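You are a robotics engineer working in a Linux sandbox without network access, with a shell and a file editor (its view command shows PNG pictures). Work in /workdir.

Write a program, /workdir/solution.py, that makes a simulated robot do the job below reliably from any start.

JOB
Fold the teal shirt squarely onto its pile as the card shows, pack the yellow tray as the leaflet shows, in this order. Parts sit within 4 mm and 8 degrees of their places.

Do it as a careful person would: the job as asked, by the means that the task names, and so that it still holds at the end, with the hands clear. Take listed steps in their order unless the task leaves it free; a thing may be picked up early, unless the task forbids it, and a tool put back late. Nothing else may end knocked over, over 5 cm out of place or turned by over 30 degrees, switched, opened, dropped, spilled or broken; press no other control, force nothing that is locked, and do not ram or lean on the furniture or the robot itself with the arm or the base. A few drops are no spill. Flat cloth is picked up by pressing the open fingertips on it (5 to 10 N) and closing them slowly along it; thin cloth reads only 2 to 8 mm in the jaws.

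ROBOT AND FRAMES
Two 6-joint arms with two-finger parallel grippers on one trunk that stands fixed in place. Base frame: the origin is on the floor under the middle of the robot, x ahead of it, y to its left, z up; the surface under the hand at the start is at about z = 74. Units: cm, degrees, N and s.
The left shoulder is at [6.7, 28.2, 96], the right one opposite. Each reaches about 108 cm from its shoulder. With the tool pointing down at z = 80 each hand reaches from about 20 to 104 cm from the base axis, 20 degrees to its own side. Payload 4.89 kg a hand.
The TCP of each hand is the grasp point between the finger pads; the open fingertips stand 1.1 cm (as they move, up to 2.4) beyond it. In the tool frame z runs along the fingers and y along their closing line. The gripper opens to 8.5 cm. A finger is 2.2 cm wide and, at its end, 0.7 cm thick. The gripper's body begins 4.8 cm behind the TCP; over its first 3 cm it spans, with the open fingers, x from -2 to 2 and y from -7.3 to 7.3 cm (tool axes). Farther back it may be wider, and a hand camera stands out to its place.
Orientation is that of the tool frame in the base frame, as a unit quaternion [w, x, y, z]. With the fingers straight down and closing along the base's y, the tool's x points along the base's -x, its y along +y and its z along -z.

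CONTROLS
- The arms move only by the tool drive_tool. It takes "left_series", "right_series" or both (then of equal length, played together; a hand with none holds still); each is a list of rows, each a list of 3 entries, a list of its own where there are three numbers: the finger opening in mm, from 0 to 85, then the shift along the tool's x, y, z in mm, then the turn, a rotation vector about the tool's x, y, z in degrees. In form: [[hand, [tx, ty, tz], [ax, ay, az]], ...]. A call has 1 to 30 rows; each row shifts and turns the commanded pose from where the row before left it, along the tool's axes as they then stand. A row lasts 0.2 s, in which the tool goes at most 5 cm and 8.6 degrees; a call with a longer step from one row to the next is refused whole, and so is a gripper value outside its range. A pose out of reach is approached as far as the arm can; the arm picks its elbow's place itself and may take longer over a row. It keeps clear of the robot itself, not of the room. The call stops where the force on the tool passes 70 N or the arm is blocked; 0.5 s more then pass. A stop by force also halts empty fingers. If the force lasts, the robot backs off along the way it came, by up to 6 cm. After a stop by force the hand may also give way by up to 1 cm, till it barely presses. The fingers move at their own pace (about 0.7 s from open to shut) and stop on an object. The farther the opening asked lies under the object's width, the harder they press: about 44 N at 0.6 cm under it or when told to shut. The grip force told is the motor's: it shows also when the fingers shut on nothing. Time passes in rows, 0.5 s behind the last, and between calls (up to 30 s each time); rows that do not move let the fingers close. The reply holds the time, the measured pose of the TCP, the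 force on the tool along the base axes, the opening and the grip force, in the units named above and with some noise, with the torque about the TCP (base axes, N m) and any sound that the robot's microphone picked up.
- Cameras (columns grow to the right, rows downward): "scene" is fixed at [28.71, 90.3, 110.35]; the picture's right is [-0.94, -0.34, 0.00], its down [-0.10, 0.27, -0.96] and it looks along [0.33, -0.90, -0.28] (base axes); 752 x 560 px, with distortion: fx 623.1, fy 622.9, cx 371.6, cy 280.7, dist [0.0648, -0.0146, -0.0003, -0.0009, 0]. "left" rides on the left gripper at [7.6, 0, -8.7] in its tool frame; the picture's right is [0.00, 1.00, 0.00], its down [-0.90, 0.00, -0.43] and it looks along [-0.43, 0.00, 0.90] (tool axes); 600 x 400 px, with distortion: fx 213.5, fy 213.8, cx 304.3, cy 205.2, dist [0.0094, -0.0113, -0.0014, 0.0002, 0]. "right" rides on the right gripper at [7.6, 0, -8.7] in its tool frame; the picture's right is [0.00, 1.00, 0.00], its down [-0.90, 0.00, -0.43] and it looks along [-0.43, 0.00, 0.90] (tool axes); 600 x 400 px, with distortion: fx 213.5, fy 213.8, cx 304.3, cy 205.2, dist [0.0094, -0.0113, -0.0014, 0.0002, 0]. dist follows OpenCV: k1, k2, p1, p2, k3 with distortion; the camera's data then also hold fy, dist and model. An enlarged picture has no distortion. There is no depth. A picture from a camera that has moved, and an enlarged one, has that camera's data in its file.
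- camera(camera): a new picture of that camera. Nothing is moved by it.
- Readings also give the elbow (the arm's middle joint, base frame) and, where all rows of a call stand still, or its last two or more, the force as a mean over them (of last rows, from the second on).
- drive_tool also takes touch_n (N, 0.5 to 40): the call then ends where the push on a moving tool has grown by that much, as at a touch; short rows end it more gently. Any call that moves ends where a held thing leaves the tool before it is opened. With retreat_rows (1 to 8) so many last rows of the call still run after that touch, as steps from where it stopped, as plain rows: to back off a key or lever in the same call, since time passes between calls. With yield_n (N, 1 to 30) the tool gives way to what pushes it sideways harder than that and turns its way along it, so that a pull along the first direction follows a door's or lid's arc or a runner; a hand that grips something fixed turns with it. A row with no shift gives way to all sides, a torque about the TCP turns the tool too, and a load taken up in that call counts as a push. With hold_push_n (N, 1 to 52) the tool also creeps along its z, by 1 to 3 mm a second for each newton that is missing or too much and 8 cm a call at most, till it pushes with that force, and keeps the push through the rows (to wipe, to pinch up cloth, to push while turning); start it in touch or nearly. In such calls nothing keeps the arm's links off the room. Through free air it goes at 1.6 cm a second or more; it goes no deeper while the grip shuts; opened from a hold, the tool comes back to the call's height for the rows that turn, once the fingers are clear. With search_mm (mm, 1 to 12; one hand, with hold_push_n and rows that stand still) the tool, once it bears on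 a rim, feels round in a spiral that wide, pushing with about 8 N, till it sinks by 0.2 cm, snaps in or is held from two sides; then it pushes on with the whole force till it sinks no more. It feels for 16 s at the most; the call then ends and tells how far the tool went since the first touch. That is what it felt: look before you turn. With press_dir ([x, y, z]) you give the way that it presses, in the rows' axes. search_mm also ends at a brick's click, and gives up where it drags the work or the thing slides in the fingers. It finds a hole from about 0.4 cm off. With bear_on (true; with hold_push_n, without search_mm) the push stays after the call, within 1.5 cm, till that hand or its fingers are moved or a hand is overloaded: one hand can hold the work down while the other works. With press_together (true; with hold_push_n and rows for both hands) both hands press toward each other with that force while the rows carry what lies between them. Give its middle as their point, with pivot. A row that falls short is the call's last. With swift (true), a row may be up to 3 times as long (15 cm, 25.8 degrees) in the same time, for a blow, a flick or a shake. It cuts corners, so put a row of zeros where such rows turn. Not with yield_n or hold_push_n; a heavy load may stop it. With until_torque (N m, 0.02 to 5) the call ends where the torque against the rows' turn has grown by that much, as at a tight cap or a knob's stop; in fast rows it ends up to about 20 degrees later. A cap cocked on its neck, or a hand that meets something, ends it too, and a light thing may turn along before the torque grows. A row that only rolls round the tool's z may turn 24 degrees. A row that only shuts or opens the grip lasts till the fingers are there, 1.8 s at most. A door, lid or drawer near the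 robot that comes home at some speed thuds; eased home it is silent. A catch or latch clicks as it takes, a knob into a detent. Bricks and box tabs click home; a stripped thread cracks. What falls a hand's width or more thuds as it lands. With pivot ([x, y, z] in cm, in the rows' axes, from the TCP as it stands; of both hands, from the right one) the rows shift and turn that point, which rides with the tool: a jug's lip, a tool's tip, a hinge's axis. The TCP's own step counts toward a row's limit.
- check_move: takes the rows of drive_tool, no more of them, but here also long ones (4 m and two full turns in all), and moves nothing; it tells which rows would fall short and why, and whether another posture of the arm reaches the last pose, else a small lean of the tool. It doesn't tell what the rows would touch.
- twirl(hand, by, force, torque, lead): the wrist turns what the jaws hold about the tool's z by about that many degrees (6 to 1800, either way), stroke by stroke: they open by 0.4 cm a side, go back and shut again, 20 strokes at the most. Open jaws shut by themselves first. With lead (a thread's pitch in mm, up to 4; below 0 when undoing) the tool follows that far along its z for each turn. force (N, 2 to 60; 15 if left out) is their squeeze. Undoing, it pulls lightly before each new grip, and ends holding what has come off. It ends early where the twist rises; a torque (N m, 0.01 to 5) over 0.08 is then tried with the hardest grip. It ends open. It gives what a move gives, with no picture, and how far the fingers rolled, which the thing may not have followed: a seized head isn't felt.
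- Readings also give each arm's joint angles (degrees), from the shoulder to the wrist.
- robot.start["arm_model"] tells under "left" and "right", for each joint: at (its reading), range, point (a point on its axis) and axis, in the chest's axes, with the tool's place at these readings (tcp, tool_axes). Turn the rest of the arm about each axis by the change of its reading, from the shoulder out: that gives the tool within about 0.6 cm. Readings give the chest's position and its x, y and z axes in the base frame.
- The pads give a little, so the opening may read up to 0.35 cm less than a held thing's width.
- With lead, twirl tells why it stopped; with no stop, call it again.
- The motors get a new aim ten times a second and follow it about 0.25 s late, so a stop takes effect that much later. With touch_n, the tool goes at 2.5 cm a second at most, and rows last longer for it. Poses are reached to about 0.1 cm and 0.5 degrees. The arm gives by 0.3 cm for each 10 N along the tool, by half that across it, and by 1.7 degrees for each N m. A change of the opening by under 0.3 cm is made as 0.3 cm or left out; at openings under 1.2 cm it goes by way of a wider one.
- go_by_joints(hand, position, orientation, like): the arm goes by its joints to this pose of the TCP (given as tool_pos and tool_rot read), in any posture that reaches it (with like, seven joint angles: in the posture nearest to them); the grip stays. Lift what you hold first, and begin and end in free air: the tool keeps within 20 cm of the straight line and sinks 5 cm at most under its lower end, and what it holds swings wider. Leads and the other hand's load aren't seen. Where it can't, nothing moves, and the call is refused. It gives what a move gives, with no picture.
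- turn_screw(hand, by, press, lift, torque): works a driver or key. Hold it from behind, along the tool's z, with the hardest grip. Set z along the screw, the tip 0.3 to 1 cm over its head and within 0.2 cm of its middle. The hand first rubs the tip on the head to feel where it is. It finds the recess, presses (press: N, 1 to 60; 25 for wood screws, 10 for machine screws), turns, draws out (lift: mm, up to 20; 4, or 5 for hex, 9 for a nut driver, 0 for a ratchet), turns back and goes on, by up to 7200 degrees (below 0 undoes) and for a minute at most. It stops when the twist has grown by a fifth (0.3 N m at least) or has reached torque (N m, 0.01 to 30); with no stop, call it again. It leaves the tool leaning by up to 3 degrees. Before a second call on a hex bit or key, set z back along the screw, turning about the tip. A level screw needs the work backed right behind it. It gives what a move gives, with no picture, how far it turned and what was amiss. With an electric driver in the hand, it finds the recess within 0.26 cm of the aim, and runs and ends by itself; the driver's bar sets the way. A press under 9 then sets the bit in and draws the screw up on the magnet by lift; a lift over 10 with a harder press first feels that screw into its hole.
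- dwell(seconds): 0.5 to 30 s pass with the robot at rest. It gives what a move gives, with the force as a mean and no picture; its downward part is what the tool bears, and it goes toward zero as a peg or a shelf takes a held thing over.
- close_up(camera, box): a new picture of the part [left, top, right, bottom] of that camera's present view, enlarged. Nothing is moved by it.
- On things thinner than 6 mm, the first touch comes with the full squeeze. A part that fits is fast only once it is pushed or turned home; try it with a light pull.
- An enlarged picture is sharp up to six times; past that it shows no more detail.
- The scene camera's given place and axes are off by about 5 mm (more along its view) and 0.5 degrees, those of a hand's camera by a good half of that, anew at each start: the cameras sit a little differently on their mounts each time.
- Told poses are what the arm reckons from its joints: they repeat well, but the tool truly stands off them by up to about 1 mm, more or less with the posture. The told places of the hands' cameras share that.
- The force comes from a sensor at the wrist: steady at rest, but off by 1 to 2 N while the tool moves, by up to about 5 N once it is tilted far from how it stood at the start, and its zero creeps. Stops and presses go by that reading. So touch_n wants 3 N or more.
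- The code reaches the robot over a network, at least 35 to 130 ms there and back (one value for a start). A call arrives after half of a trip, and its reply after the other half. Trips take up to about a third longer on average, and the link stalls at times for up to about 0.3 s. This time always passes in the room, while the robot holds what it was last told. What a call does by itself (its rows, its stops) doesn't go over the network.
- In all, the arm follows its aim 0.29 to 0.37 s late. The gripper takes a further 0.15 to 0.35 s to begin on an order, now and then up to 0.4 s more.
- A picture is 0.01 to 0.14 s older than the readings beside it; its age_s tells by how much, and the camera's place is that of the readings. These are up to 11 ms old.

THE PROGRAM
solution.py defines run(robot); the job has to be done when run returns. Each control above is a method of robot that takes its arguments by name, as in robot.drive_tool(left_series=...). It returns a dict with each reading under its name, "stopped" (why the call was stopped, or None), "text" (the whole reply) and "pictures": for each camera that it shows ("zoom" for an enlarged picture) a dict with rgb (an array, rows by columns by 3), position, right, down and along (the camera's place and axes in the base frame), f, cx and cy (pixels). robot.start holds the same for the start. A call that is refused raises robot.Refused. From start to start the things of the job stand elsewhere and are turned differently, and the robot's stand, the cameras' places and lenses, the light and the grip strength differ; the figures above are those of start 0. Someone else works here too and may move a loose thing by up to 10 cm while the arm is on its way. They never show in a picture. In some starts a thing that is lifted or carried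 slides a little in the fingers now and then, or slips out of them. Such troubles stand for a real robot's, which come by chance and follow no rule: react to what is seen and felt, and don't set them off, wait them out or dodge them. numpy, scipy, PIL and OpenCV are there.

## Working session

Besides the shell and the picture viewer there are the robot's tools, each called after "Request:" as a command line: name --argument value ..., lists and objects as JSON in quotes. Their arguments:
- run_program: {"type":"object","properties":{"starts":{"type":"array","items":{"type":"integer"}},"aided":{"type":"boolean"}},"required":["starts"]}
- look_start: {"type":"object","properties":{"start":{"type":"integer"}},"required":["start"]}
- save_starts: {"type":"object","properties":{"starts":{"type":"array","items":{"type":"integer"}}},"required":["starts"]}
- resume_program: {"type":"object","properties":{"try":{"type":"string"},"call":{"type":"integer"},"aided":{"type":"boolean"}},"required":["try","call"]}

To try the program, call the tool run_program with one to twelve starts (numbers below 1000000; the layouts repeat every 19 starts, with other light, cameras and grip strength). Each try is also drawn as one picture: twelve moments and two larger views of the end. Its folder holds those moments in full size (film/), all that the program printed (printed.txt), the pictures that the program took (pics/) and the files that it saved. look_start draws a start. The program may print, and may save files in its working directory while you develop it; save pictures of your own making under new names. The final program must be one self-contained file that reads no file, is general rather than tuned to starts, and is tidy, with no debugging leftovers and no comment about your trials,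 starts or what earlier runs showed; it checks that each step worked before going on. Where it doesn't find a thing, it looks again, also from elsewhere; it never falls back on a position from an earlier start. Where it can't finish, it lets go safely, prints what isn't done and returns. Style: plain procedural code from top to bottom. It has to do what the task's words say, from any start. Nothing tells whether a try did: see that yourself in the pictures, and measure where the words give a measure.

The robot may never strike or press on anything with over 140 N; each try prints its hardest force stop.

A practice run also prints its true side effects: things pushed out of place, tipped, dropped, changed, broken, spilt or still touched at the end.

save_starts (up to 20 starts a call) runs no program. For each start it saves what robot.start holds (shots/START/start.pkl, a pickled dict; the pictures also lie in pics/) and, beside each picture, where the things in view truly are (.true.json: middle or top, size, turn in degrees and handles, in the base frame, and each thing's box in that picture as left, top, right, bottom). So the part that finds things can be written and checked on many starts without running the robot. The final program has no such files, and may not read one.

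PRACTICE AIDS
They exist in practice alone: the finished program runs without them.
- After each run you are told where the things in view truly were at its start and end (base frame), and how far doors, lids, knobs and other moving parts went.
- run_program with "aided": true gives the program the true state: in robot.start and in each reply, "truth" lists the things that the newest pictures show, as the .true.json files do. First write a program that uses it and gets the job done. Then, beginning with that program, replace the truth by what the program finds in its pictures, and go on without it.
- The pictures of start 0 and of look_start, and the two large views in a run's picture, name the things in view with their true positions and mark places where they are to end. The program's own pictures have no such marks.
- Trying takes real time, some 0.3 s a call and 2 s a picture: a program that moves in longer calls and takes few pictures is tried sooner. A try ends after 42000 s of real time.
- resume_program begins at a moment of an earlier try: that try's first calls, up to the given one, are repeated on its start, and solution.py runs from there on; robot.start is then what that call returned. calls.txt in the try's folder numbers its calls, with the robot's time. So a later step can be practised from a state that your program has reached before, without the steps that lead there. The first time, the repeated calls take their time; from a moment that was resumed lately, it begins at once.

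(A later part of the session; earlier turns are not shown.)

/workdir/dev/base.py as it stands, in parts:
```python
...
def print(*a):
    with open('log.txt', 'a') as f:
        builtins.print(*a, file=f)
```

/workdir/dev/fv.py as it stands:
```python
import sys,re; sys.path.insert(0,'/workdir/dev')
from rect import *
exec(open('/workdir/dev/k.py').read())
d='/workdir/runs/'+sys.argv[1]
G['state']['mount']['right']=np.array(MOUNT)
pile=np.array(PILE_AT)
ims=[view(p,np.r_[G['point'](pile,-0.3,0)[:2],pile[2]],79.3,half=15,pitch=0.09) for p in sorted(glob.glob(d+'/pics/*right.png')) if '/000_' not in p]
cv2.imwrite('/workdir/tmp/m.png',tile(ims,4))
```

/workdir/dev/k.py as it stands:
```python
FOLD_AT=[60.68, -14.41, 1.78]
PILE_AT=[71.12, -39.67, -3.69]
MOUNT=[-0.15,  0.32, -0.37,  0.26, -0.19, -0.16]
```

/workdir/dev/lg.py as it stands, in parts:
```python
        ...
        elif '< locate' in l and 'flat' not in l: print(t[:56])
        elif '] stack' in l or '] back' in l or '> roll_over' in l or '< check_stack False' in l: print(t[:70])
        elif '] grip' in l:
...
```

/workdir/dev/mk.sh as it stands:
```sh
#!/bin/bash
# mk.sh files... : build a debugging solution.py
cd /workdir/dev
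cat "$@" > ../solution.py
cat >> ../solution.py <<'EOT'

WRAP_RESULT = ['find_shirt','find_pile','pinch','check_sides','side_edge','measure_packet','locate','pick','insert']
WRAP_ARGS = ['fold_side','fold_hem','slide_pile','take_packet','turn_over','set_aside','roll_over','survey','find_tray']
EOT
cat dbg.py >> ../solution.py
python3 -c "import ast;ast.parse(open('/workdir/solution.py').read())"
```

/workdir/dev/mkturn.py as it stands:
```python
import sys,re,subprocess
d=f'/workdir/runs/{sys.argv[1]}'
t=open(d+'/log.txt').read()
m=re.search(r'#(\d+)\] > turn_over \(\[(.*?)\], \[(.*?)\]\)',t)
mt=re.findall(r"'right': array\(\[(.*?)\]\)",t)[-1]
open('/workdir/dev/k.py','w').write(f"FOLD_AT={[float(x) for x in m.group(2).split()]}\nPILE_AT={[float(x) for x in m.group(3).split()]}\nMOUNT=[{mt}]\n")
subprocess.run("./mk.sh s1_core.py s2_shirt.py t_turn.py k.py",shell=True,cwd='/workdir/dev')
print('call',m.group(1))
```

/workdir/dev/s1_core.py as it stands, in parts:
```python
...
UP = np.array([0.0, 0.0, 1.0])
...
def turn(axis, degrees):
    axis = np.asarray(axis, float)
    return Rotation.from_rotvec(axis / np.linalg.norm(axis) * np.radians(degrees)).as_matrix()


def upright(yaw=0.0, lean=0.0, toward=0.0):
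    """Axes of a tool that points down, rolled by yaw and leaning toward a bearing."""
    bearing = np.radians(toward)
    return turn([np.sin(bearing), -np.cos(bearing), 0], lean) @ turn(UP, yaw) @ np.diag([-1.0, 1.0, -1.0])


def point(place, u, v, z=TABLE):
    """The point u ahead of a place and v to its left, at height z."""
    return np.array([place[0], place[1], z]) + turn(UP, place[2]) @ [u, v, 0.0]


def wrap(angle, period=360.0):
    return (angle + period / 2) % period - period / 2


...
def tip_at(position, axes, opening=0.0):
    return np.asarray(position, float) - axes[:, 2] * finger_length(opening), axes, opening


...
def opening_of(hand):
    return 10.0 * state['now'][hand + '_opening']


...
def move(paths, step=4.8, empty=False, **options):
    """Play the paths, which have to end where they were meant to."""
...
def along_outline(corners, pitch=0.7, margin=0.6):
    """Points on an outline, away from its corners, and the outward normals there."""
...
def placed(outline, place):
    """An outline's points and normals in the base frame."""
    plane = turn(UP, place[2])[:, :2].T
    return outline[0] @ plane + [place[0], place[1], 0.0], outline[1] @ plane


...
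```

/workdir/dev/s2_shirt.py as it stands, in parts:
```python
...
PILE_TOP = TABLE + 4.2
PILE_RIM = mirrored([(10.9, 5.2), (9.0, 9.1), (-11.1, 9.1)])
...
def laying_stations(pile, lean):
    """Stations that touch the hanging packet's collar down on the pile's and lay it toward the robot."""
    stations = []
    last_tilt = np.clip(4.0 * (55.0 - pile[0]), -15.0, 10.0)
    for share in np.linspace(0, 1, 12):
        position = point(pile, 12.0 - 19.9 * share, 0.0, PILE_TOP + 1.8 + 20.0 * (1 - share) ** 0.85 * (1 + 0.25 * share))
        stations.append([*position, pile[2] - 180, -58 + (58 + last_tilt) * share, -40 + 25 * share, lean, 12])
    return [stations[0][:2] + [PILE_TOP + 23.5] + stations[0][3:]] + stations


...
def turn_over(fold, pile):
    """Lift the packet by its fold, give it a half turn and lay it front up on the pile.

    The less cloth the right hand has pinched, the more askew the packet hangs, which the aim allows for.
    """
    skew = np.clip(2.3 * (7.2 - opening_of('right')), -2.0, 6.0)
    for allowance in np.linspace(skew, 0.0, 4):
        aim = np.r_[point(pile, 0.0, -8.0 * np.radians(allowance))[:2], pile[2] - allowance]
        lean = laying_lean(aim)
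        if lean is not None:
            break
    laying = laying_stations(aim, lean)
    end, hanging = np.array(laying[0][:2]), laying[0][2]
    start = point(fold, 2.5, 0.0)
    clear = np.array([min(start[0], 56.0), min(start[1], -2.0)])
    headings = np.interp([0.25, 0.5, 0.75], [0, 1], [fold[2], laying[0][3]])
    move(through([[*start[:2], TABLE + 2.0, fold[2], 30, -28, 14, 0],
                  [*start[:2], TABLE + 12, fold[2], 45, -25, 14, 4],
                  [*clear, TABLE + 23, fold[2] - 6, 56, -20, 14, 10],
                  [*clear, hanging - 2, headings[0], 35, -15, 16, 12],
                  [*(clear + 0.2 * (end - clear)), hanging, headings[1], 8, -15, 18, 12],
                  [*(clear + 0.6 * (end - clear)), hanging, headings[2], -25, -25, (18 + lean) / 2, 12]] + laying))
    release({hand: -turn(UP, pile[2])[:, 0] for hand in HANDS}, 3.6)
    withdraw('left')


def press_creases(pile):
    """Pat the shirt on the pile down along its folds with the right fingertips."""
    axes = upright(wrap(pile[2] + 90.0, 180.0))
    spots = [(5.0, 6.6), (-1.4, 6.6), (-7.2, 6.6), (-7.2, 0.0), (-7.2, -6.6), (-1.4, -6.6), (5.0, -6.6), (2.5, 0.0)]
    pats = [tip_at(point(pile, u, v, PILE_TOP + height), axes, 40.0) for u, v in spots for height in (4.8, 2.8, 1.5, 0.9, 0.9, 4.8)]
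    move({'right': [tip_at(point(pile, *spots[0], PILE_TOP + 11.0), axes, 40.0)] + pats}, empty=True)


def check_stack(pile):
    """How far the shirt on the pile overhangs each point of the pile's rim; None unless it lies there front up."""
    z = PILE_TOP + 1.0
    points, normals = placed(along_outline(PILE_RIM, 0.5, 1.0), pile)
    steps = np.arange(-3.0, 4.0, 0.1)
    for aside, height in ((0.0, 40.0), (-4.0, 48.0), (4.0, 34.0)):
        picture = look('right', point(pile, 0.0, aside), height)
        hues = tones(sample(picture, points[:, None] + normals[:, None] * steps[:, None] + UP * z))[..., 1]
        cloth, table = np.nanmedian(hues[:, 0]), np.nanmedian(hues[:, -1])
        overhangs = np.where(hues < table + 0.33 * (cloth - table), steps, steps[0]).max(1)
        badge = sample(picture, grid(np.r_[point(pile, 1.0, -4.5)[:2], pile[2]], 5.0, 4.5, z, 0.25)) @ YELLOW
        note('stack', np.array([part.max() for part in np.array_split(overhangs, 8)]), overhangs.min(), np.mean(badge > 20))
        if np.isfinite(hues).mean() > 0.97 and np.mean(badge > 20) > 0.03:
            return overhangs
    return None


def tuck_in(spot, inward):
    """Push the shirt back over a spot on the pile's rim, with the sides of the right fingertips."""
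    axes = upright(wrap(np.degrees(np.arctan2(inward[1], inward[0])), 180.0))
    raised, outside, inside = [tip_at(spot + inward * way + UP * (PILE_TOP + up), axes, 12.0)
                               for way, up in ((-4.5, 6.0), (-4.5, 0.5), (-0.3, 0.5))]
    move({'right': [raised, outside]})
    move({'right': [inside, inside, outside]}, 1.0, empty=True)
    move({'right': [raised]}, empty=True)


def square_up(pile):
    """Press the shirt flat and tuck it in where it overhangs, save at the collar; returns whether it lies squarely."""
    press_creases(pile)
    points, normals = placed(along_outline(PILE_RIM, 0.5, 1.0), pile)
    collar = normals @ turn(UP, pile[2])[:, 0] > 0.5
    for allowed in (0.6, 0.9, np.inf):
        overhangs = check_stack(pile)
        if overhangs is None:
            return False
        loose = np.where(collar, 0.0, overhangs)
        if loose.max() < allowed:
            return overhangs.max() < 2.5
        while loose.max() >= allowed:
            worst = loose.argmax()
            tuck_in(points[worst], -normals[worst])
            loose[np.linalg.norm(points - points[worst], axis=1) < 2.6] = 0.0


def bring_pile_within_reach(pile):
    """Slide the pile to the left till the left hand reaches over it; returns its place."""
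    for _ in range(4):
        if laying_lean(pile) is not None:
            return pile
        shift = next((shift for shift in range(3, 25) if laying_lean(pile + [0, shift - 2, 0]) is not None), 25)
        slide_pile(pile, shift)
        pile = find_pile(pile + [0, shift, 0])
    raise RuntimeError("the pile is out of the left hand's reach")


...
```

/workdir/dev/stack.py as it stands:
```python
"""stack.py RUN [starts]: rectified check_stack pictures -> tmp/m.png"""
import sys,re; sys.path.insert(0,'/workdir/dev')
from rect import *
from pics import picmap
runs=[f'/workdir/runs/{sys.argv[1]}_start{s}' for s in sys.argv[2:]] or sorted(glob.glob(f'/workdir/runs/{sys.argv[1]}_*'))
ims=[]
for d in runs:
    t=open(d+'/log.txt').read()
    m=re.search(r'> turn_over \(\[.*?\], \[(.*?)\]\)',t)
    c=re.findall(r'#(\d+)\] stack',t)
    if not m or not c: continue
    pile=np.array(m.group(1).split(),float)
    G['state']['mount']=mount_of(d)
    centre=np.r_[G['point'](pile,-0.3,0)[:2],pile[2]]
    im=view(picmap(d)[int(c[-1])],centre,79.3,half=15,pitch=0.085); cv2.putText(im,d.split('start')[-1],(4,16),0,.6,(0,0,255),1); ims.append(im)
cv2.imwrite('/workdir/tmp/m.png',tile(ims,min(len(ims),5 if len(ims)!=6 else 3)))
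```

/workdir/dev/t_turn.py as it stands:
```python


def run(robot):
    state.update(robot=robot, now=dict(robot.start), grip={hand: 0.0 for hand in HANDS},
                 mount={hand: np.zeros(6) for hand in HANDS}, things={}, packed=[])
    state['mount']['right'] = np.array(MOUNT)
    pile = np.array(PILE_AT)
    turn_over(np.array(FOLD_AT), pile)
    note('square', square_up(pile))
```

View /workdir/tmp/m.png

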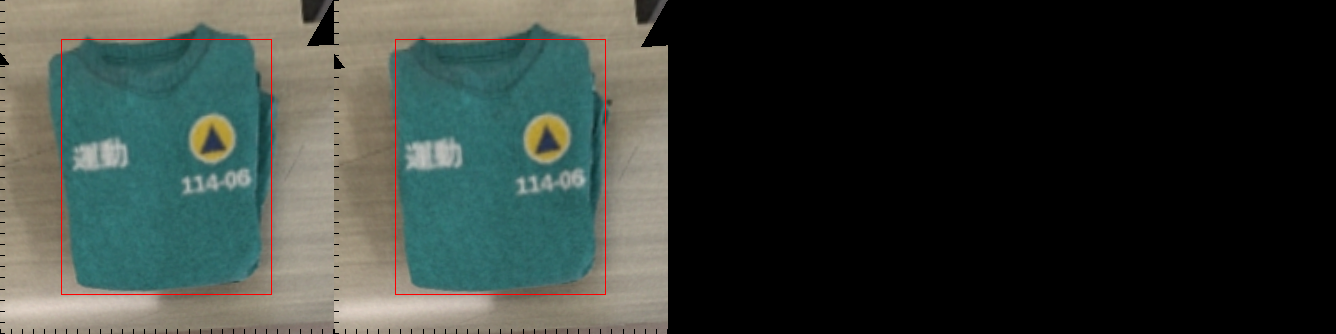

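```bash
cd /workdir/dev; sed -i 's/axes = upright(wrap(pile\[2\] + 90.0, 180.0))/axes = upright(pile[2] - 90.0)/' s2_shirt.py; python3 mkturn.py 029_start252
```

```text
call 110
```

Request:
resume_program --try "029_start252" --call 110 --aided true

```text
start 252: the program ran to its end; ended at 300 s after 20 calls; force stops 0; side effects: sk pile was pushed out of place; picture: runs/035_start252/film.png
truly, at the start (base frame, cm): teal sports shirt middle [82.4, -15.0, 74.2], its own corners (two of the hem, then the upper outer ends) [[59.2, -31.7, 74.2], [59.3, 1.6, 74.2], [93.9, 10.2, 74.3], [93.9, -40.3, 74.3]], the middle of its top edge [102.7, -15.0, 74.2], 100% lying open; sports tray middle [67.2, 20.6, 74.6], turned -98.0 degrees; sock roll middle [83.8, 41.2, 75.7], turned -29.0 degrees; wristband middle [95.2, 29.1, 75.6], turned -161.0 degrees; pin tin middle [89.1, 14.2, 75.3], turned 31.0 degrees; swim cap box middle [86.5, 24.7, 75.3], turned -16.0 degrees; lace packet middle [94.3, -49.1, 75.2], turned 137.0 degrees; whistle box middle [100.0, -40.6, 75.3], turned -150.0 degrees; folded sports shirt middle [71.6, -51.7, 77.1], turned -95.0 degrees; folded sports shirt middle [71.5, -51.8, 75.0], turned -97.0 degrees
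truly, at the end (base frame, cm): teal sports shirt middle [70.7, -39.9, 79.4], its own corners (two of the hem, then the upper outer ends) [[79.0, -36.7, 78.4], [77.5, -47.6, 78.7], [76.0, -37.1, 79.6], [75.1, -45.5, 79.8]], the middle of its top edge [82.8, -39.7, 78.3], 28% lying open; sports tray middle [67.2, 20.6, 74.6], turned -98.0 degrees; sock roll middle [83.8, 41.2, 75.7], turned -29.0 degrees; wristband middle [95.2, 29.1, 75.6], turned -161.0 degrees; pin tin middle [84.5, 15.1, 75.3], turned 31.0 degrees; swim cap box middle [86.5, 24.7, 75.3], turned -16.0 degrees; lace packet middle [94.3, -49.1, 75.2], turned 137.0 degrees; whistle box middle [100.0, -40.6, 75.3], turned -150.0 degrees; folded sports shirt middle [71.5, -39.8, 77.1], turned -93.0 degrees; folded sports shirt middle [71.4, -39.8, 75.0], turned -94.0 degrees
```

```bash
cd /workdir; r=$(ls runs | tail -1); echo $r; grep -v "picture" runs/$r/log.txt | cut -c1-260; python3 dev/fv.py $r
```

```text
035_start252
[ 236.0 #0] > turn_over ([ 60.68 -14.41   1.78], [ 71.12 -39.67  -3.69])
[ 258.9 #4] < turn_over None open 84.8 24.0 cpu 0.2
[ 277.1 #9] stack [ 1.1  0.  -0.2  0.1 -0.1  1.6  1.8  1.1] -1.10 0.10
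[ 277.1 #9] SHIRT check_stack top 3.0 mid [-0.8, -0.1, 1.1] corners [[10.1, 9.7, 0.0], [10.9, -8.3, 0.5], [-10.5, 8.2, 1.7], [-10.1, -8.0, 0.7]] own [[7.4, 3.5, 0.1], [5.9, -7.3, 0.1], [4.4, 2.9, 1.4], [3.9, -5.6, 1.4]] neck [11.3, 0.8, 0.1]
[ 299.5 #20] stack [ 1.1  0.  -0.2  0.1 -0.1  0.2  1.2  1.1] -1.10 0.10
[ 299.5 #20] SHIRT check_stack top 3.7 mid [-0.8, -0.1, 1.2] corners [[10.1, 9.6, 0.0], [10.6, -8.5, 0.4], [-10.6, 8.1, 1.7], [-10.1, -8.1, 0.7]] own [[7.3, 3.5, 0.2], [6.4, -7.5, 0.5], [4.4, 2.9, 1.4], [3.9, -5.5, 1.6]] neck [11.3, 0.7, 0.1]
[ 299.5 #20] square True
[ 299.5 #20] mount {'left': array([0., 0., 0., 0., 0., 0.]), 'right': array([-0.15,  0.32, -0.37,  0.26, -0.19, -0.16])}
```

View /workdir/tmp/m.png

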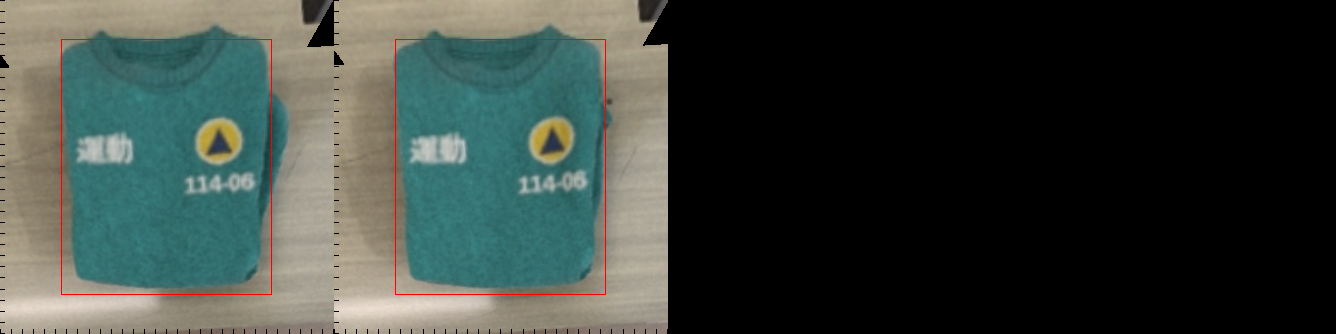

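```bash
cd /workdir/dev; python3 - <<'EOF'
s=open('s2_shirt.py').read()
s=s.replace("np.clip(2.3 * (7.2 - opening_of('right')), -2.0, 6.0)","np.clip(1.2 * (7.2 - opening_of('right')), -1.0, 3.0)")
a=s.index('def press_creases(pile):'); b=s.index('def check_stack(pile):')
s=s[:a]+'''def pat(spots, yaw):
    """Pat the shirt on the pile down at these spots with the right fingertips."""
    pats = [tip_at(np.r_[spot[:2], PILE_TOP + height], upright(yaw), 40.0) for spot in spots for height in (4.8, 2.8, 1.5, 0.9, 0.9, 4.8)]
    move({'right': [tip_at(np.r_[spots[0][:2], PILE_TOP + 11.0], upright(yaw), 40.0)] + pats}, empty=True)


'''+s[b:]
a=s.index('def tuck_in('); b=s.index('def bring_pile_within_reach')
s=s[:a]+'''def tuck_in(spot, inward):
    """Push the shirt back over a spot on the pile's rim with the sides of the right fingertips, and pat it down there."""
    axes = upright(wrap(np.degrees(np.arctan2(inward[1], inward[0])), 180.0))
    waypoints = [tip_at(spot + inward * way + UP * (PILE_TOP + up), axes, 12.0) for way, up in (
        (-4.5, 6.0), (-4.5, 0.5), (-0.3, 0.5), (-0.3, 0.5), (-2.0, 0.5), (-2.0, 5.0), (2.8, 5.0), (2.8, 1.2), (2.8, 1.2), (2.8, 6.0))]
    move({'right': waypoints[:2]})
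    move({'right': waypoints[2:]}, 1.2, empty=True)


def square_up(pile):
    """Press the shirt's folds flat and tuck it in where it overhangs, save at the collar; returns whether it lies squarely."""
    pat([point(pile, u, v) for u, v in CREASES], pile[2] - 90.0)
    points, normals = placed(along_outline(PILE_RIM, 0.5, 1.0), pile)
    collar = normals @ turn(UP, pile[2])[:, 0] > 0.5
    for allowed in (0.65, 0.85, np.inf):
        overhangs = check_stack(pile)
        if overhangs is None:
            return False
        loose = np.where(collar, 0.0, overhangs)
        if loose.max() < allowed:
            return overhangs.max() < 2.5
        while loose.max() >= allowed:
            worst = loose.argmax()
            tuck_in(points[worst], -normals[worst])
            loose[np.linalg.norm(points - points[worst], axis=1) < 2.6] = 0.0


'''+s[b:]
# keep the plain form of the pats
a=s.index('def pat(spots'); b=s.index('def check_stack(pile):')
s=s[:a]+'''def press_creases(pile):
    """Pat the shirt on the pile down along its folds with the right fingertips."""
    axes = upright(pile[2] - 90.0)
    spots = [(5.0, 6.6), (-1.4, 6.6), (-7.2, 6.6), (-7.2, 0.0), (-7.2, -6.6), (-1.4, -6.6), (5.0, -6.6), (2.5, 0.0)]
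    pats = [tip_at(point(pile, u, v, PILE_TOP + height), axes, 40.0) for u, v in spots for height in (4.8, 2.8, 1.5, 0.9, 0.9, 4.8)]
    move({'right': [tip_at(point(pile, *spots[0], PILE_TOP + 11.0), axes, 40.0)] + pats}, empty=True)


'''+s[b:]
s=s.replace("    pat([point(pile, u, v) for u, v in CREASES], pile[2] - 90.0)\n","    press_creases(pile)\n")
open('s2_shirt.py','w').write(s)
EOF
python3 mkturn.py 029_start252
```

```text
call 110
```

Request:
resume_program --try "029_start252" --call 110 --aided true

```text
start 252: the program ran to its end; ended at 312 s after 21 calls; force stops 0; side effects: sk pile was pushed out of place; picture: runs/036_start252/film.png
truly, at the start (base frame, cm): teal sports shirt middle [82.4, -15.0, 74.2], its own corners (two of the hem, then the upper outer ends) [[59.2, -31.7, 74.2], [59.3, 1.6, 74.2], [93.9, 10.2, 74.3], [93.9, -40.3, 74.3]], the middle of its top edge [102.7, -15.0, 74.2], 100% lying open; sports tray middle [67.2, 20.6, 74.6], turned -98.0 degrees; sock roll middle [83.8, 41.2, 75.7], turned -29.0 degrees; wristband middle [95.2, 29.1, 75.6], turned -161.0 degrees; pin tin middle [89.1, 14.2, 75.3], turned 31.0 degrees; swim cap box middle [86.5, 24.7, 75.3], turned -16.0 degrees; lace packet middle [94.3, -49.1, 75.2], turned 137.0 degrees; whistle box middle [100.0, -40.6, 75.3], turned -150.0 degrees; folded sports shirt middle [71.6, -51.7, 77.1], turned -95.0 degrees; folded sports shirt middle [71.5, -51.8, 75.0], turned -97.0 degrees
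truly, at the end (base frame, cm): teal sports shirt middle [70.6, -39.9, 79.3], its own corners (two of the hem, then the upper outer ends) [[78.8, -36.5, 78.3], [77.7, -47.2, 78.4], [76.3, -36.7, 79.6], [75.3, -44.9, 79.0]], the middle of its top edge [82.8, -39.9, 78.3], 29% lying open; sports tray middle [67.2, 20.6, 74.6], turned -98.0 degrees; sock roll middle [83.8, 41.2, 75.7], turned -29.0 degrees; wristband middle [95.2, 29.1, 75.6], turned -161.0 degrees; pin tin middle [84.5, 15.1, 75.3], turned 31.0 degrees; swim cap box middle [86.5, 24.7, 75.3], turned -16.0 degrees; lace packet middle [94.3, -49.1, 75.2], turned 137.0 degrees; whistle box middle [100.0, -40.6, 75.3], turned -150.0 degrees; folded sports shirt middle [71.5, -39.8, 77.1], turned -93.0 degrees; folded sports shirt middle [71.4, -39.8, 75.0], turned -94.0 degrees
```

```bash
cd /workdir; r=$(ls runs | tail -1); echo $r; grep -v "picture" runs/$r/log.txt | cut -c1-260; python3 dev/fv.py $r
```

```text
036_start252
[ 236.0 #0] > turn_over ([ 60.68 -14.41   1.78], [ 71.12 -39.67  -3.69])
[ 254.5 #4] < turn_over None open 85.2 24.0 cpu 0.1
[ 272.6 #9] stack [1.3 0.  0.  0.2 0.  1.5 1.6 1. ] -1.10 0.11
[ 272.6 #9] SHIRT check_stack top 2.9 mid [-0.9, -0.2, 1.1] corners [[10.4, 9.5, 0.5], [10.6, -8.6, 0.4], [-11.0, 7.8, 1.3], [-11.4, -7.1, 0.7]] own [[7.1, 3.7, 0.1], [6.1, -7.8, 0.1], [4.6, 3.2, 1.4], [4.0, -5.1, 1.0]] neck [11.2, 0.5, 0.1]
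[ 299.4 #17] stack [1.3 0.  0.  0.2 0.  0.8 1.3 1. ] -1.10 0.10
[ 299.4 #17] SHIRT check_stack top 2.9 mid [-0.9, -0.1, 1.1] corners [[10.4, 9.6, 0.5], [10.7, -8.6, 0.3], [-11.0, 7.8, 1.2], [-10.3, -8.2, 0.7]] own [[7.1, 3.7, 0.1], [6.5, -7.2, 0.2], [4.6, 3.3, 1.4], [4.1, -4.9, 0.9]] neck [11.3, 0.5, 0.1]
[ 311.8 #21] stack [1.4 0.  0.  0.2 0.  0.7 1.2 1. ] -1.10 0.10
[ 311.8 #21] SHIRT check_stack top 2.9 mid [-0.9, -0.1, 1.1] corners [[10.4, 9.6, 0.5], [10.6, -8.6, 0.2], [-11.0, 7.8, 1.3], [-11.3, -7.1, 0.7]] own [[7.1, 3.7, 0.1], [6.6, -7.1, 0.2], [4.6, 3.3, 1.4], [4.1, -4.9, 0.8]] neck [11.3, 0.5, 0.1]
[ 311.8 #21] square True
[ 311.8 #21] mount {'left': array([0., 0., 0., 0., 0., 0.]), 'right': array([-0.15,  0.32, -0.37,  0.26, -0.19, -0.16])}
```

View /workdir/tmp/m.png

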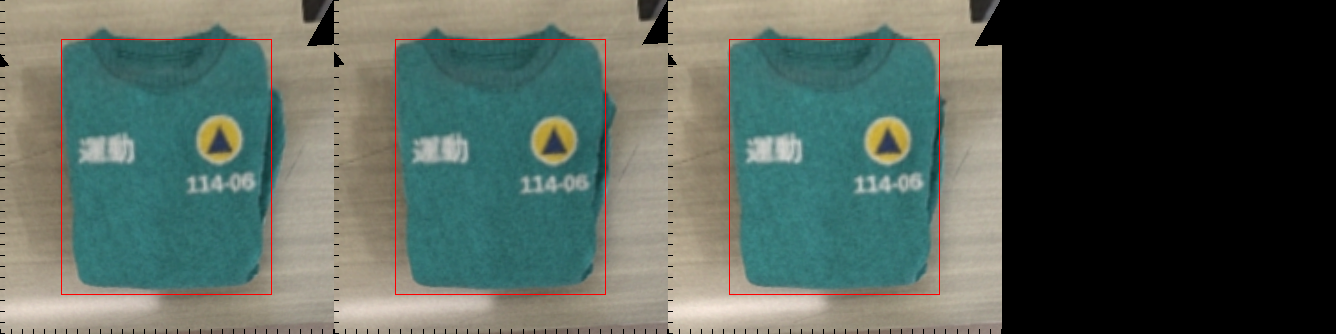

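```bash
cd /workdir/dev; sed -i 's/12.0 - 19.9 \* share/11.85 - 19.9 * share/' s2_shirt.py; sed -i "s/if 1: pass//" lg.py; python3 - <<'EOF'
t=open('lg.py').read()
t=t.replace("'> roll_over' in l or '< check_stack False' in l: print(t[:70])","'> roll_over' in l or '< check_stack False' in l: print(t[:80])")
open('lg.py','w').write(t)
t=open('stack.py').read()
t=t.replace("pitch=0.085","pitch=0.1").replace("min(len(ims),5 if len(ims)!=6 else 3)","min(len(ims),6)")
open('stack.py','w').write(t)
EOF
./mk.sh s1_core.py s2_shirt.py s3_tray.py s4_run.py
```

```text
(no output)
```

Request:
run_program --starts '[266,268,269,270,274,275,276,277,278,282,283,284]'

```text
start 266: the program ran to its end; ended at 668 s after 362 calls; force stops 0; side effects: none; picture: runs/037_start266/film.png
truly, at the start (base frame, cm): teal sports shirt middle [62.4, -15.0, 74.2], its own corners (two of the hem, then the upper outer ends) [[39.2, -31.7, 74.2], [39.3, 1.6, 74.2], [73.9, 10.2, 74.3], [73.9, -40.3, 74.3]], the middle of its top edge [82.7, -15.0, 74.2], 100% lying open; sports tray middle [47.6, 21.1, 74.6], turned -91.0 degrees; sock roll middle [68.7, 17.0, 75.7], turned 85.0 degrees; wristband middle [74.2, 30.7, 75.6], turned 71.0 degrees; pin tin middle [63.1, 26.2, 75.3], turned -34.0 degrees; swim cap box middle [63.9, 42.2, 75.3], turned 37.0 degrees; lace packet middle [82.4, -56.7, 75.2], turned 41.0 degrees; whistle box middle [74.0, -67.8, 75.3], turned -21.0 degrees; tray leaflet middle [95.1, 19.0, 87.3], turned -91.0 degrees; folded sports shirt middle [52.5, -58.6, 77.1], turned -78.0 degrees; folded sports shirt middle [52.4, -57.7, 75.0], turned -81.0 degrees
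truly, at the end (base frame, cm): teal sports shirt middle [50.6, -58.7, 79.3], its own corners (two of the hem, then the upper outer ends) [[57.3, -51.7, 78.4], [58.2, -63.0, 78.8], [54.6, -54.6, 79.6], [57.0, -62.7, 79.6]], the middle of its top edge [62.4, -55.5, 78.3], 29% lying open; sports tray middle [47.7, 21.0, 74.6], turned -91.0 degrees; sock roll middle [41.6, 24.3, 76.1], turned 89.0 degrees; wristband middle [41.3, 15.9, 76.0], turned 71.0 degrees; pin tin middle [47.9, 26.1, 75.7], turned 90.0 degrees; swim cap box middle [47.7, 17.7, 75.7], turned 88.0 degrees; lace packet middle [54.0, 24.8, 75.6], turned 89.0 degrees; whistle box middle [53.8, 16.2, 75.7], turned 88.0 degrees; folded sports shirt middle [52.4, -58.3, 77.1], turned -77.0 degrees; folded sports shirt middle [52.2, -57.6, 75.0], turned -78.0 degrees

start 268: the program ran to its end; ended at 486 s after 254 calls; force stops 0; side effects: none; picture: runs/037_start268/film.png
truly, at the start (base frame, cm): teal sports shirt middle [77.4, 0.0, 74.2], its own corners (two of the hem, then the upper outer ends) [[54.3, -16.7, 74.2], [54.3, 16.6, 74.2], [88.9, 25.2, 74.3], [88.9, -25.2, 74.3]], the middle of its top edge [97.7, 0.0, 74.2], 100% lying open; sports tray middle [61.9, 47.6, 74.6], turned -10.0 degrees; sock roll middle [78.1, 49.6, 75.7], turned 24.0 degrees; wristband middle [91.3, 46.7, 75.6], turned 16.0 degrees; pin tin middle [74.9, 32.5, 75.3], turned -3.0 degrees; swim cap box middle [88.4, 34.5, 75.3], turned -14.0 degrees; lace packet middle [87.7, -31.9, 75.2], turned 57.0 degrees; whistle box middle [83.9, -41.1, 75.3], turned -115.0 degrees
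truly, at the end (base frame, cm): teal sports shirt middle [64.1, -42.5, 79.2], its own corners (two of the hem, then the upper outer ends) [[72.9, -35.8, 78.4], [72.0, -47.5, 78.7], [68.9, -39.1, 79.8], [68.3, -46.3, 79.3]], the middle of its top edge [76.1, -41.6, 78.3], 30% lying open; sports tray middle [61.9, 47.6, 74.6], turned -10.0 degrees; sock roll middle [57.7, 42.0, 76.1], turned -11.0 degrees; wristband middle [65.9, 40.4, 76.0], turned 17.0 degrees; pin tin middle [56.8, 48.5, 75.7], turned -10.0 degrees; swim cap box middle [65.2, 47.0, 75.7], turned -10.0 degrees; lace packet middle [59.3, 54.3, 75.6], turned -11.0 degrees; whistle box middle [67.5, 52.7, 75.7], turned 169.0 degrees; folded sports shirt middle [65.5, -42.6, 77.1], turned -86.0 degrees; folded sports shirt middle [65.6, -42.0, 75.0], turned -89.0 degrees

start 269: the program ran to its end; ended at 444 s after 242 calls; force stops 0; side effects: none; picture: runs/037_start269/film.png
truly, at the start (base frame, cm): teal sports shirt middle [67.4, 5.0, 74.2], its own corners (two of the hem, then the upper outer ends) [[44.2, -11.7, 74.2], [44.3, 21.6, 74.2], [78.9, 30.2, 74.3], [78.9, -20.3, 74.3]], the middle of its top edge [87.7, 5.0, 74.2], 100% lying open; sports tray middle [56.1, 39.1, 74.6], turned 25.0 degrees; sock roll middle [73.9, 37.7, 75.7], turned 88.0 degrees; wristband middle [75.2, 49.0, 75.6], turned 49.0 degrees; pin tin middle [73.3, 60.8, 75.3], turned -150.0 degrees; swim cap box middle [82.6, 36.4, 75.3], turned 150.0 degrees; lace packet middle [82.6, -42.5, 75.2], turned 26.0 degrees; whistle box middle [83.0, -29.9, 75.3], turned -91.0 degrees; tray leaflet middle [98.9, 44.2, 87.3], turned -89.0 degrees; folded sports shirt middle [60.9, -32.5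, 77.1], turned -84.0 degrees; folded sports shirt middle [60.9, -31.8, 75.0], turned -87.0 degrees
truly, at the end (base frame, cm): teal sports shirt middle [59.3, -32.6, 79.4], its own corners (two of the hem, then the upper outer ends) [[67.9, -27.8, 78.3], [66.8, -37.1, 78.4], [63.4, -28.9, 79.8], [63.8, -38.2, 79.6]], the middle of its top edge [71.5, -31.0, 78.3], 27% lying open; sports tray middle [56.1, 39.1, 74.6], turned 25.0 degrees; sock roll middle [55.9, 32.1, 76.1], turned 25.0 degrees; wristband middle [63.5, 35.6, 76.0], turned 50.0 degrees; pin tin middle [51.4, 36.9, 75.7], turned -155.0 degrees; swim cap box middle [59.3, 40.6, 75.7], turned -155.0 degrees; lace packet middle [50.1, 43.0, 75.6], turned 25.0 degrees; whistle box middle [57.7, 46.6, 75.7], turned -154.0 degrees; folded sports shirt middle [60.9, -32.5, 77.1], turned -84.0 degrees; folded sports shirt middle [60.9, -31.8, 75.0], turned -87.0 degrees

start 270: the program ran to its end; ended at 528 s after 270 calls; force stops 0; side effects: none; picture: runs/037_start270/film.png
truly, at the start (base frame, cm): teal sports shirt middle [77.4, -15.0, 74.2], its own corners (two of the hem, then the upper outer ends) [[54.3, -31.7, 74.2], [54.3, 1.6, 74.2], [88.9, 10.2, 74.3], [88.9, -40.2, 74.3]], the middle of its top edge [97.7, -15.0, 74.2], 100% lying open; sports tray middle [66.7, 33.2, 74.6], turned 151.0 degrees; sock roll middle [78.5, 14.3, 75.7], turned -150.0 degrees; wristband middle [85.3, 36.4, 75.6], turned 157.0 degrees; pin tin middle [61.5, 11.7, 75.3], turned -104.0 degrees; swim cap box middle [88.3, 23.2, 75.3], turned 15.0 degrees; lace packet middle [92.2, -67.5, 75.2], turned 42.0 degrees; whistle box middle [88.0, -46.1, 75.3], turned -138.0 degrees
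truly, at the end (base frame, cm): teal sports shirt middle [64.5, -54.3, 79.3], its own corners (two of the hem, then the upper outer ends) [[73.4, -49.7, 79.0], [72.2, -59.0, 79.1], [68.6, -50.7, 79.9], [69.8, -59.2, 79.4]], the middle of its top edge [76.4, -52.7, 78.3], 28% lying open; sports tray middle [66.7, 33.2, 74.6], turned 151.0 degrees; sock roll middle [72.5, 37.1, 76.1], turned 151.0 degrees; wristband middle [65.3, 41.2, 76.0], turned 157.0 degrees; pin tin middle [71.3, 30.6, 75.7], turned -30.0 degrees; swim cap box middle [63.8, 34.8, 75.7], turned -29.0 degrees; lace packet middle [67.1, 26.0, 75.6], turned -29.0 degrees; whistle box middle [59.7, 30.1, 75.7], turned 151.0 degrees; folded sports shirt middle [66.3, -54.1, 77.1], turned -86.0 degrees; folded sports shirt middle [66.3, -53.4, 75.0], turned -85.0 degrees

start 274: the program ran to its end; ended at 523 s after 262 calls; force stops 0; side effects: none; picture: runs/037_start274/film.png
truly, at the start (base frame, cm): teal sports shirt middle [77.4, 0.0, 74.2], its own corners (two of the hem, then the upper outer ends) [[54.2, -16.7, 74.2], [54.3, 16.6, 74.2], [88.9, 25.2, 74.3], [88.9, -25.3, 74.3]], the middle of its top edge [97.7, 0.0, 74.2], 100% lying open; sports tray middle [65.2, 41.7, 74.6], turned -148.0 degrees; sock roll middle [93.6, 42.9, 75.7], turned 3.0 degrees; wristband middle [93.9, 33.1, 75.6], turned -157.0 degrees; pin tin middle [83.1, 49.4, 75.3], turned -133.0 degrees; swim cap box middle [86.1, 33.0, 75.3], turned -102.0 degrees; lace packet middle [90.6, -42.0, 75.2], turned -115.0 degrees; whistle box middle [92.4, -30.1, 75.3], turned -153.0 degrees; folded sports shirt middle [67.7, -39.6, 77.1], turned -87.0 degrees; folded sports shirt middle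 [67.7, -39.1, 75.0], turned -90.0 degrees
truly, at the end (base frame, cm): teal sports shirt middle [65.8, -39.7, 79.3], its own corners (two of the hem, then the upper outer ends) [[74.4, -35.4, 78.3], [73.8, -44.5, 78.5], [69.6, -35.4, 79.5], [70.6, -43.0, 79.3]], the middle of its top edge [77.1, -39.8, 78.3], 27% lying open; sports tray middle [65.3, 41.7, 74.6], turned -148.0 degrees; sock roll middle [64.2, 48.6, 76.1], turned 32.0 degrees; wristband middle [57.5, 44.2, 76.0], turned -157.0 degrees; pin tin middle [69.6, 44.5, 75.7], turned -148.0 degrees; swim cap box middle [62.5, 39.9, 75.7], turned -147.0 degrees; lace packet middle [71.8, 38.6, 75.6], turned -148.0 degrees; whistle box middle [64.6, 34.1, 75.7], turned -148.0 degrees; folded sports shirt middle [67.7, -39.6, 77.1], turned -87.0 degrees; folded sports shirt middle [67.7, -39.1, 75.0], turned -90.0 degrees

start 275: the program ran to its end; ended at 504 s after 265 calls; force stops 0; side effects: none; picture: runs/037_start275/film.png
truly, at the start (base frame, cm): teal sports shirt middle [75.2, -4.1, 74.2], its own corners (two of the hem, then the upper outer ends) [[52.7, -21.5, 74.2], [51.5, 11.7, 74.2], [85.7, 21.5, 74.4], [87.5, -28.9, 74.3]], the middle of its top edge [95.5, -3.4, 74.2], 100% lying open; sports tray middle [67.2, 22.6, 74.6], turned -84.0 degrees; sock roll middle [93.7, 26.3, 75.7], turned -49.0 degrees; wristband middle [70.3, 49.6, 75.6], turned -157.0 degrees; pin tin middle [79.0, 39.3, 75.3], turned 170.0 degrees; swim cap box middle [83.4, 48.7, 75.3], turned 52.0 degrees; lace packet middle [86.2, -49.4, 75.2], turned -80.0 degrees; whistle box middle [98.9, -45.1, 75.3], turned 170.0 degrees; folded sports shirt middle [66.5, -44.4, 77.1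], turned -82.0 degrees; folded sports shirt middle [66.5, -43.6, 75.0], turned -84.0 degrees
truly, at the end (base frame, cm): teal sports shirt middle [64.6, -45.2, 79.4], its own corners (two of the hem, then the upper outer ends) [[74.6, -40.3, 78.7], [73.9, -48.2, 78.4], [67.1, -39.9, 79.8], [67.9, -51.8, 79.0]], the middle of its top edge [76.5, -43.9, 78.3], 26% lying open; sports tray middle [67.2, 22.6, 74.6], turned -84.0 degrees; sock roll middle [60.5, 25.1, 76.1], turned -83.0 degrees; wristband middle [61.5, 16.7, 76.0], turned -157.0 degrees; pin tin middle [66.5, 27.8, 75.7], turned 97.0 degrees; swim cap box middle [67.5, 19.2, 75.7], turned -83.0 degrees; lace packet middle [72.8, 27.2, 75.6], turned -84.0 degrees; whistle box middle [73.8, 18.7, 75.7], turned 97.0 degrees; folded sports shirt middle [66.5, -44.4, 77.1], turned -82.0 degrees; folded sports shirt middle [66.5, -43.6, 75.0], turned -84.0 degrees

start 276: the program ran to its end; ended at 590 s after 293 calls; force stops 0; side effects: none; picture: runs/037_start276/film.png
truly, at the start (base frame, cm): teal sports shirt middle [82.4, -5.0, 74.2], its own corners (two of the hem, then the upper outer ends) [[59.2, -21.7, 74.2], [59.3, 11.6, 74.2], [93.9, 20.2, 74.3], [93.9, -30.3, 74.3]], the middle of its top edge [102.7, -5.0, 74.2], 100% lying open; sports tray middle [68.6, 31.2, 74.6], turned -100.0 degrees; sock roll middle [83.7, 22.3, 75.7], turned -83.0 degrees; wristband middle [95.9, 41.2, 75.6], turned -166.0 degrees; pin tin middle [85.5, 45.3, 75.3], turned -91.0 degrees; swim cap box middle [95.9, 30.7, 75.3], turned -67.0 degrees; lace packet middle [98.0, -40.7, 75.2], turned 120.0 degrees; whistle box middle [99.9, -55.8, 75.3], turned -79.0 degrees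; folded sports shirt middle [74.9, -44.2, 77.1], turned -109.0 degrees; folded sports shirt middle [74.8, -43.6, 75.0], turned -112.0 degrees
truly, at the end (base frame, cm): teal sports shirt middle [72.6, -42.5, 79.3], its own corners (two of the hem, then the upper outer ends) [[82.3, -41.6, 78.7], [77.9, -50.4, 78.8], [78.6, -41.3, 79.3], [75.6, -48.7, 79.3]], the middle of its top edge [84.3, -45.3, 78.3], 28% lying open; sports tray middle [68.6, 31.2, 74.6], turned -100.0 degrees; sock roll middle [63.0, 35.4, 76.1], turned 80.0 degrees; wristband middle [61.4, 27.3, 76.0], turned -166.0 degrees; pin tin middle [69.5, 36.4, 75.7], turned -101.0 degrees; swim cap box middle [68.0, 28.0, 75.7], turned 80.0 degrees; lace packet middle [75.3, 33.9, 75.6], turned -100.0 degrees; whistle box middle [73.8, 25.7, 75.7], turned 80.0 degrees; folded sports shirt middle [74.8, -43.3, 77.1], turned -108.0 degrees; folded sports shirt middle [75.0, -43.1, 75.0], turned -107.0 degrees

start 277: the program ran to its end; ended at 494 s after 264 calls; force stops 0; side effects: none; picture: runs/037_start277/film.png
truly, at the start (base frame, cm): teal sports shirt middle [75.2, 6.5, 74.2], its own corners (two of the hem, then the upper outer ends) [[52.2, -10.3, 74.2], [52.0, 23.0, 74.2], [86.5, 31.8, 74.3], [86.9, -18.7, 74.3]], the middle of its top edge [95.5, 6.6, 74.2], 100% lying open; sports tray middle [68.6, 38.2, 74.6], turned -99.0 degrees; sock roll middle [82.4, 61.1, 75.7], turned -179.0 degrees; wristband middle [91.5, 48.1, 75.6], turned -102.0 degrees; pin tin middle [71.4, 59.9, 75.3], turned 84.0 degrees; swim cap box middle [88.4, 37.4, 75.3], turned 81.0 degrees; lace packet middle [83.4, -32.4, 75.2], turned -110.0 degrees; whistle box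 middle [86.0, -43.6, 75.3], turned 72.0 degrees; folded sports shirt middle [65.5, -27.4, 77.1], turned -91.0 degrees; folded sports shirt middle [65.3, -27.3, 75.0], turned -94.0 degrees
truly, at the end (base frame, cm): teal sports shirt middle [63.7, -27.1, 79.4], its own corners (two of the hem, then the upper outer ends) [[73.9, -24.1, 78.7], [71.4, -30.8, 78.7], [67.9, -23.3, 79.8], [66.3, -33.1, 79.2]], the middle of its top edge [76.0, -27.2, 78.3], 27% lying open; sports tray middle [68.6, 38.2, 74.6], turned -99.0 degrees; sock roll middle [62.8, 42.2, 76.1], turned -99.0 degrees; wristband middle [61.6, 34.0, 76.0], turned -102.0 degrees; pin tin middle [69.3, 43.3, 75.7], turned 81.0 degrees; swim cap box middle [68.0, 34.9, 75.7], turned 81.0 degrees; lace packet middle [75.2, 41.0, 75.6], turned -99.0 degrees; whistle box middle [74.0, 32.8, 75.7], turned 81.0 degrees; folded sports shirt middle [65.5, -27.4, 77.1], turned -91.0 degrees; folded sports shirt middle [65.3, -27.3, 75.0], turned -94.0 degrees

start 278: the program ran to its end; ended at 444 s after 244 calls; force stops 0; side effects: none; picture: runs/037_start278/film.png
truly, at the start (base frame, cm): teal sports shirt middle [67.4, 0.0, 74.2], its own corners (two of the hem, then the upper outer ends) [[44.2, -16.7, 74.2], [44.3, 16.6, 74.2], [78.9, 25.2, 74.3], [78.9, -25.3, 74.3]], the middle of its top edge [87.7, 0.0, 74.2], 100% lying open; sports tray middle [54.2, 35.5, 74.6], turned -104.0 degrees; sock roll middle [69.5, 33.0, 75.7], turned -87.0 degrees; wristband middle [76.2, 47.0, 75.6], turned -166.0 degrees; pin tin middle [76.7, 39.0, 75.3], turned 173.0 degrees; swim cap box middle [57.2, 56.2, 75.3], turned 8.0 degrees; lace packet middle [83.7, -42.2,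 75.2], turned -150.0 degrees; whistle box middle [76.5, -54.4, 75.3], turned -66.0 degrees; folded sports shirt middle [56.6, -36.4, 77.1], turned -93.0 degrees; folded sports shirt middle [56.5, -36.4, 75.0], turned -96.0 degrees
truly, at the end (base frame, cm): teal sports shirt middle [54.7, -36.7, 79.3], its own corners (two of the hem, then the upper outer ends) [[63.1, -32.7, 78.3], [62.0, -40.7, 78.4], [59.5, -31.7, 79.6], [59.1, -43.1, 80.0]], the middle of its top edge [66.8, -38.2, 78.3], 27% lying open; sports tray middle [54.2, 35.5, 74.6], turned -104.0 degrees; sock roll middle [48.7, 40.1, 76.1], turned 76.0 degrees; wristband middle [46.8, 31.9, 76.0], turned -167.0 degrees; pin tin middle [55.4, 40.6, 75.7], turned -104.0 degrees; swim cap box middle [53.3, 32.3, 75.7], turned 77.0 degrees; lace packet middle [60.9, 37.9, 75.6], turned -104.0 degrees; whistle box middle [59.0, 29.6, 75.7], turned 77.0 degrees; folded sports shirt middle [56.6, -36.4, 77.1], turned -93.0 degrees; folded sports shirt middle [56.5, -36.4, 75.0], turned -96.0 degrees

start 282: the program ran to its end; ended at 503 s after 268 calls; force stops 0; side effects: none; picture: runs/037_start282/film.png
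truly, at the start (base frame, cm): teal sports shirt middle [82.4, -5.0, 74.2], its own corners (two of the hem, then the upper outer ends) [[59.2, -21.7, 74.2], [59.3, 11.6, 74.2], [93.9, 20.2, 74.3], [93.9, -30.3, 74.3]], the middle of its top edge [102.7, -5.0, 74.2], 100% lying open; sports tray middle [66.7, 33.1, 74.6], turned -90.0 degrees; sock roll middle [96.5, 33.7, 75.7], turned 55.0 degrees; wristband middle [95.2, 49.2, 75.6], turned 178.0 degrees; pin tin middle [83.5, 40.1, 75.3], turned -14.0 degrees; swim cap box middle [82.6, 29.5, 75.3], turned -101.0 degrees; lace packet middle [86.0, -61.4, 75.2], turned -60.0 degrees; whistle box middle [96.3, -46.0, 75.3], turned -107.0 degrees; folded sports shirt middle [74.1, -40.3, 77.1], turned -97.0 degrees; folded sports shirt middle [73.9, -40.6, 75.0], turned -99.0 degrees
truly, at the end (base frame, cm): teal sports shirt middle [72.0, -39.8, 79.3], its own corners (two of the hem, then the upper outer ends) [[82.3, -36.9, 78.7], [78.8, -46.0, 78.5], [77.2, -35.6, 79.9], [74.9, -44.5, 79.9]], the middle of its top edge [83.7, -40.7, 78.3], 28% lying open; sports tray middle [66.7, 33.1, 74.6], turned -89.0 degrees; sock roll middle [60.3, 36.2, 76.1], turned -89.0 degrees; wristband middle [60.4, 27.9, 76.0], turned 178.0 degrees; pin tin middle [66.7, 38.4, 75.7], turned -89.0 degrees; swim cap box middle [66.8, 29.7, 75.7], turned 90.0 degrees; lace packet middle [72.7, 37.2, 75.6], turned -89.0 degrees; whistle box middle [72.9, 28.6, 75.7], turned 91.0 degrees; folded sports shirt middle [73.5, -40.2, 77.1], turned -97.0 degrees; folded sports shirt middle [73.3, -40.6, 75.0], turned -98.0 degrees

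start 283: the program ran to its end; ended at 536 s after 270 calls; force stops 0; side effects: none; picture: runs/037_start283/film.png
truly, at the start (base frame, cm): teal sports shirt middle [79.7, -9.3, 74.2], its own corners (two of the hem, then the upper outer ends) [[57.0, -26.5, 74.2], [56.2, 6.8, 74.2], [90.5, 16.2, 74.3], [91.8, -34.3, 74.3]], the middle of its top edge [100.0, -8.8, 74.2], 100% lying open; sports tray middle [68.3, 40.0, 74.6], turned 147.0 degrees; sock roll middle [77.5, 14.1, 75.7], turned -70.0 degrees; wristband middle [88.2, 47.0, 75.6], turned -159.0 degrees; pin tin middle [87.0, 36.9, 75.3], turned -91.0 degrees; swim cap box middle [93.1, 23.7, 75.3], turned -61.0 degrees; lace packet middle [103.9, -57.3, 75.2], turned 37.0 degrees; whistle box middle [98.3, -43.3, 75.3], turned -121.0 degrees
truly, at the end (base frame, cm): teal sports shirt middle [69.3, -52.0, 79.3], its own corners (two of the hem, then the upper outer ends) [[76.3, -46.2, 78.4], [77.5, -56.1, 78.6], [75.6, -48.0, 79.2], [72.8, -54.8, 79.4]], the middle of its top edge [81.4, -50.5, 78.3], 29% lying open; sports tray middle [68.3, 40.0, 74.6], turned 147.0 degrees; sock roll middle [74.2, 43.6, 76.1], turned -32.0 degrees; wristband middle [67.3, 48.0, 76.0], turned -159.0 degrees; pin tin middle [72.7, 37.2, 75.7], turned -32.0 degrees; swim cap box middle [65.3, 41.8, 75.7], turned -32.0 degrees; lace packet middle [68.2, 32.8, 75.6], turned -33.0 degrees; whistle box middle [61.2, 37.3, 75.7], turned 147.0 degrees; folded sports shirt middle [71.1, -51.8, 77.1], turned -84.0 degrees; folded sports shirt middle [70.9, -50.8, 75.0], turned -84.0 degrees

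start 284: the program ran to its end; ended at 545 s after 269 calls; force stops 0; side effects: none; picture: runs/037_start284/film.png
truly, at the start (base frame, cm): teal sports shirt middle [72.4, -15.0, 74.2], its own corners (two of the hem, then the upper outer ends) [[49.2, -31.7, 74.2], [49.3, 1.6, 74.2], [83.9, 10.2, 74.3], [83.9, -40.3, 74.3]], the middle of its top edge [92.7, -15.0, 74.2], 100% lying open; sports tray middle [62.5, 36.7, 74.6], turned 9.0 degrees; sock roll middle [76.2, 15.7, 75.7], turned -57.0 degrees; wristband middle [84.9, 26.2, 75.6], turned -92.0 degrees; pin tin middle [84.5, 16.8, 75.3], turned 148.0 degrees; swim cap box middle [86.9, 36.5, 75.3], turned 57.0 degrees; lace packet middle [85.9, -51.1, 75.2], turned -74.0 degrees; whistle box middle [94.1, -59.5, 75.3], turned -149.0 degrees
truly, at the end (base frame, cm): teal sports shirt middle [61.1, -53.4, 79.3], its own corners (two of the hem, then the upper outer ends) [[69.9, -48.2, 78.3], [69.6, -57.7, 78.6], [64.9, -49.5, 79.3], [65.8, -58.1, 79.4]], the middle of its top edge [72.8, -50.8, 78.3], 28% lying open; sports tray middle [62.5, 36.7, 74.6], turned 9.0 degrees; sock roll middle [60.4, 30.0, 76.1], turned 9.0 degrees; wristband middle [68.6, 31.3, 76.0], turned -92.0 degrees; pin tin middle [57.4, 35.8, 75.7], turned -171.0 degrees; swim cap box middle [65.8, 37.3, 75.7], turned 9.0 degrees; lace packet middle [57.7, 42.0, 75.6], turned 10.0 degrees; whistle box middle [66.2, 43.4, 75.7], turned -171.0 degrees; folded sports shirt middle [63.6, -53.2, 77.1], turned -81.0 degrees; folded sports shirt middle [63.4, -52.6, 75.0], turned -81.0 degrees
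```

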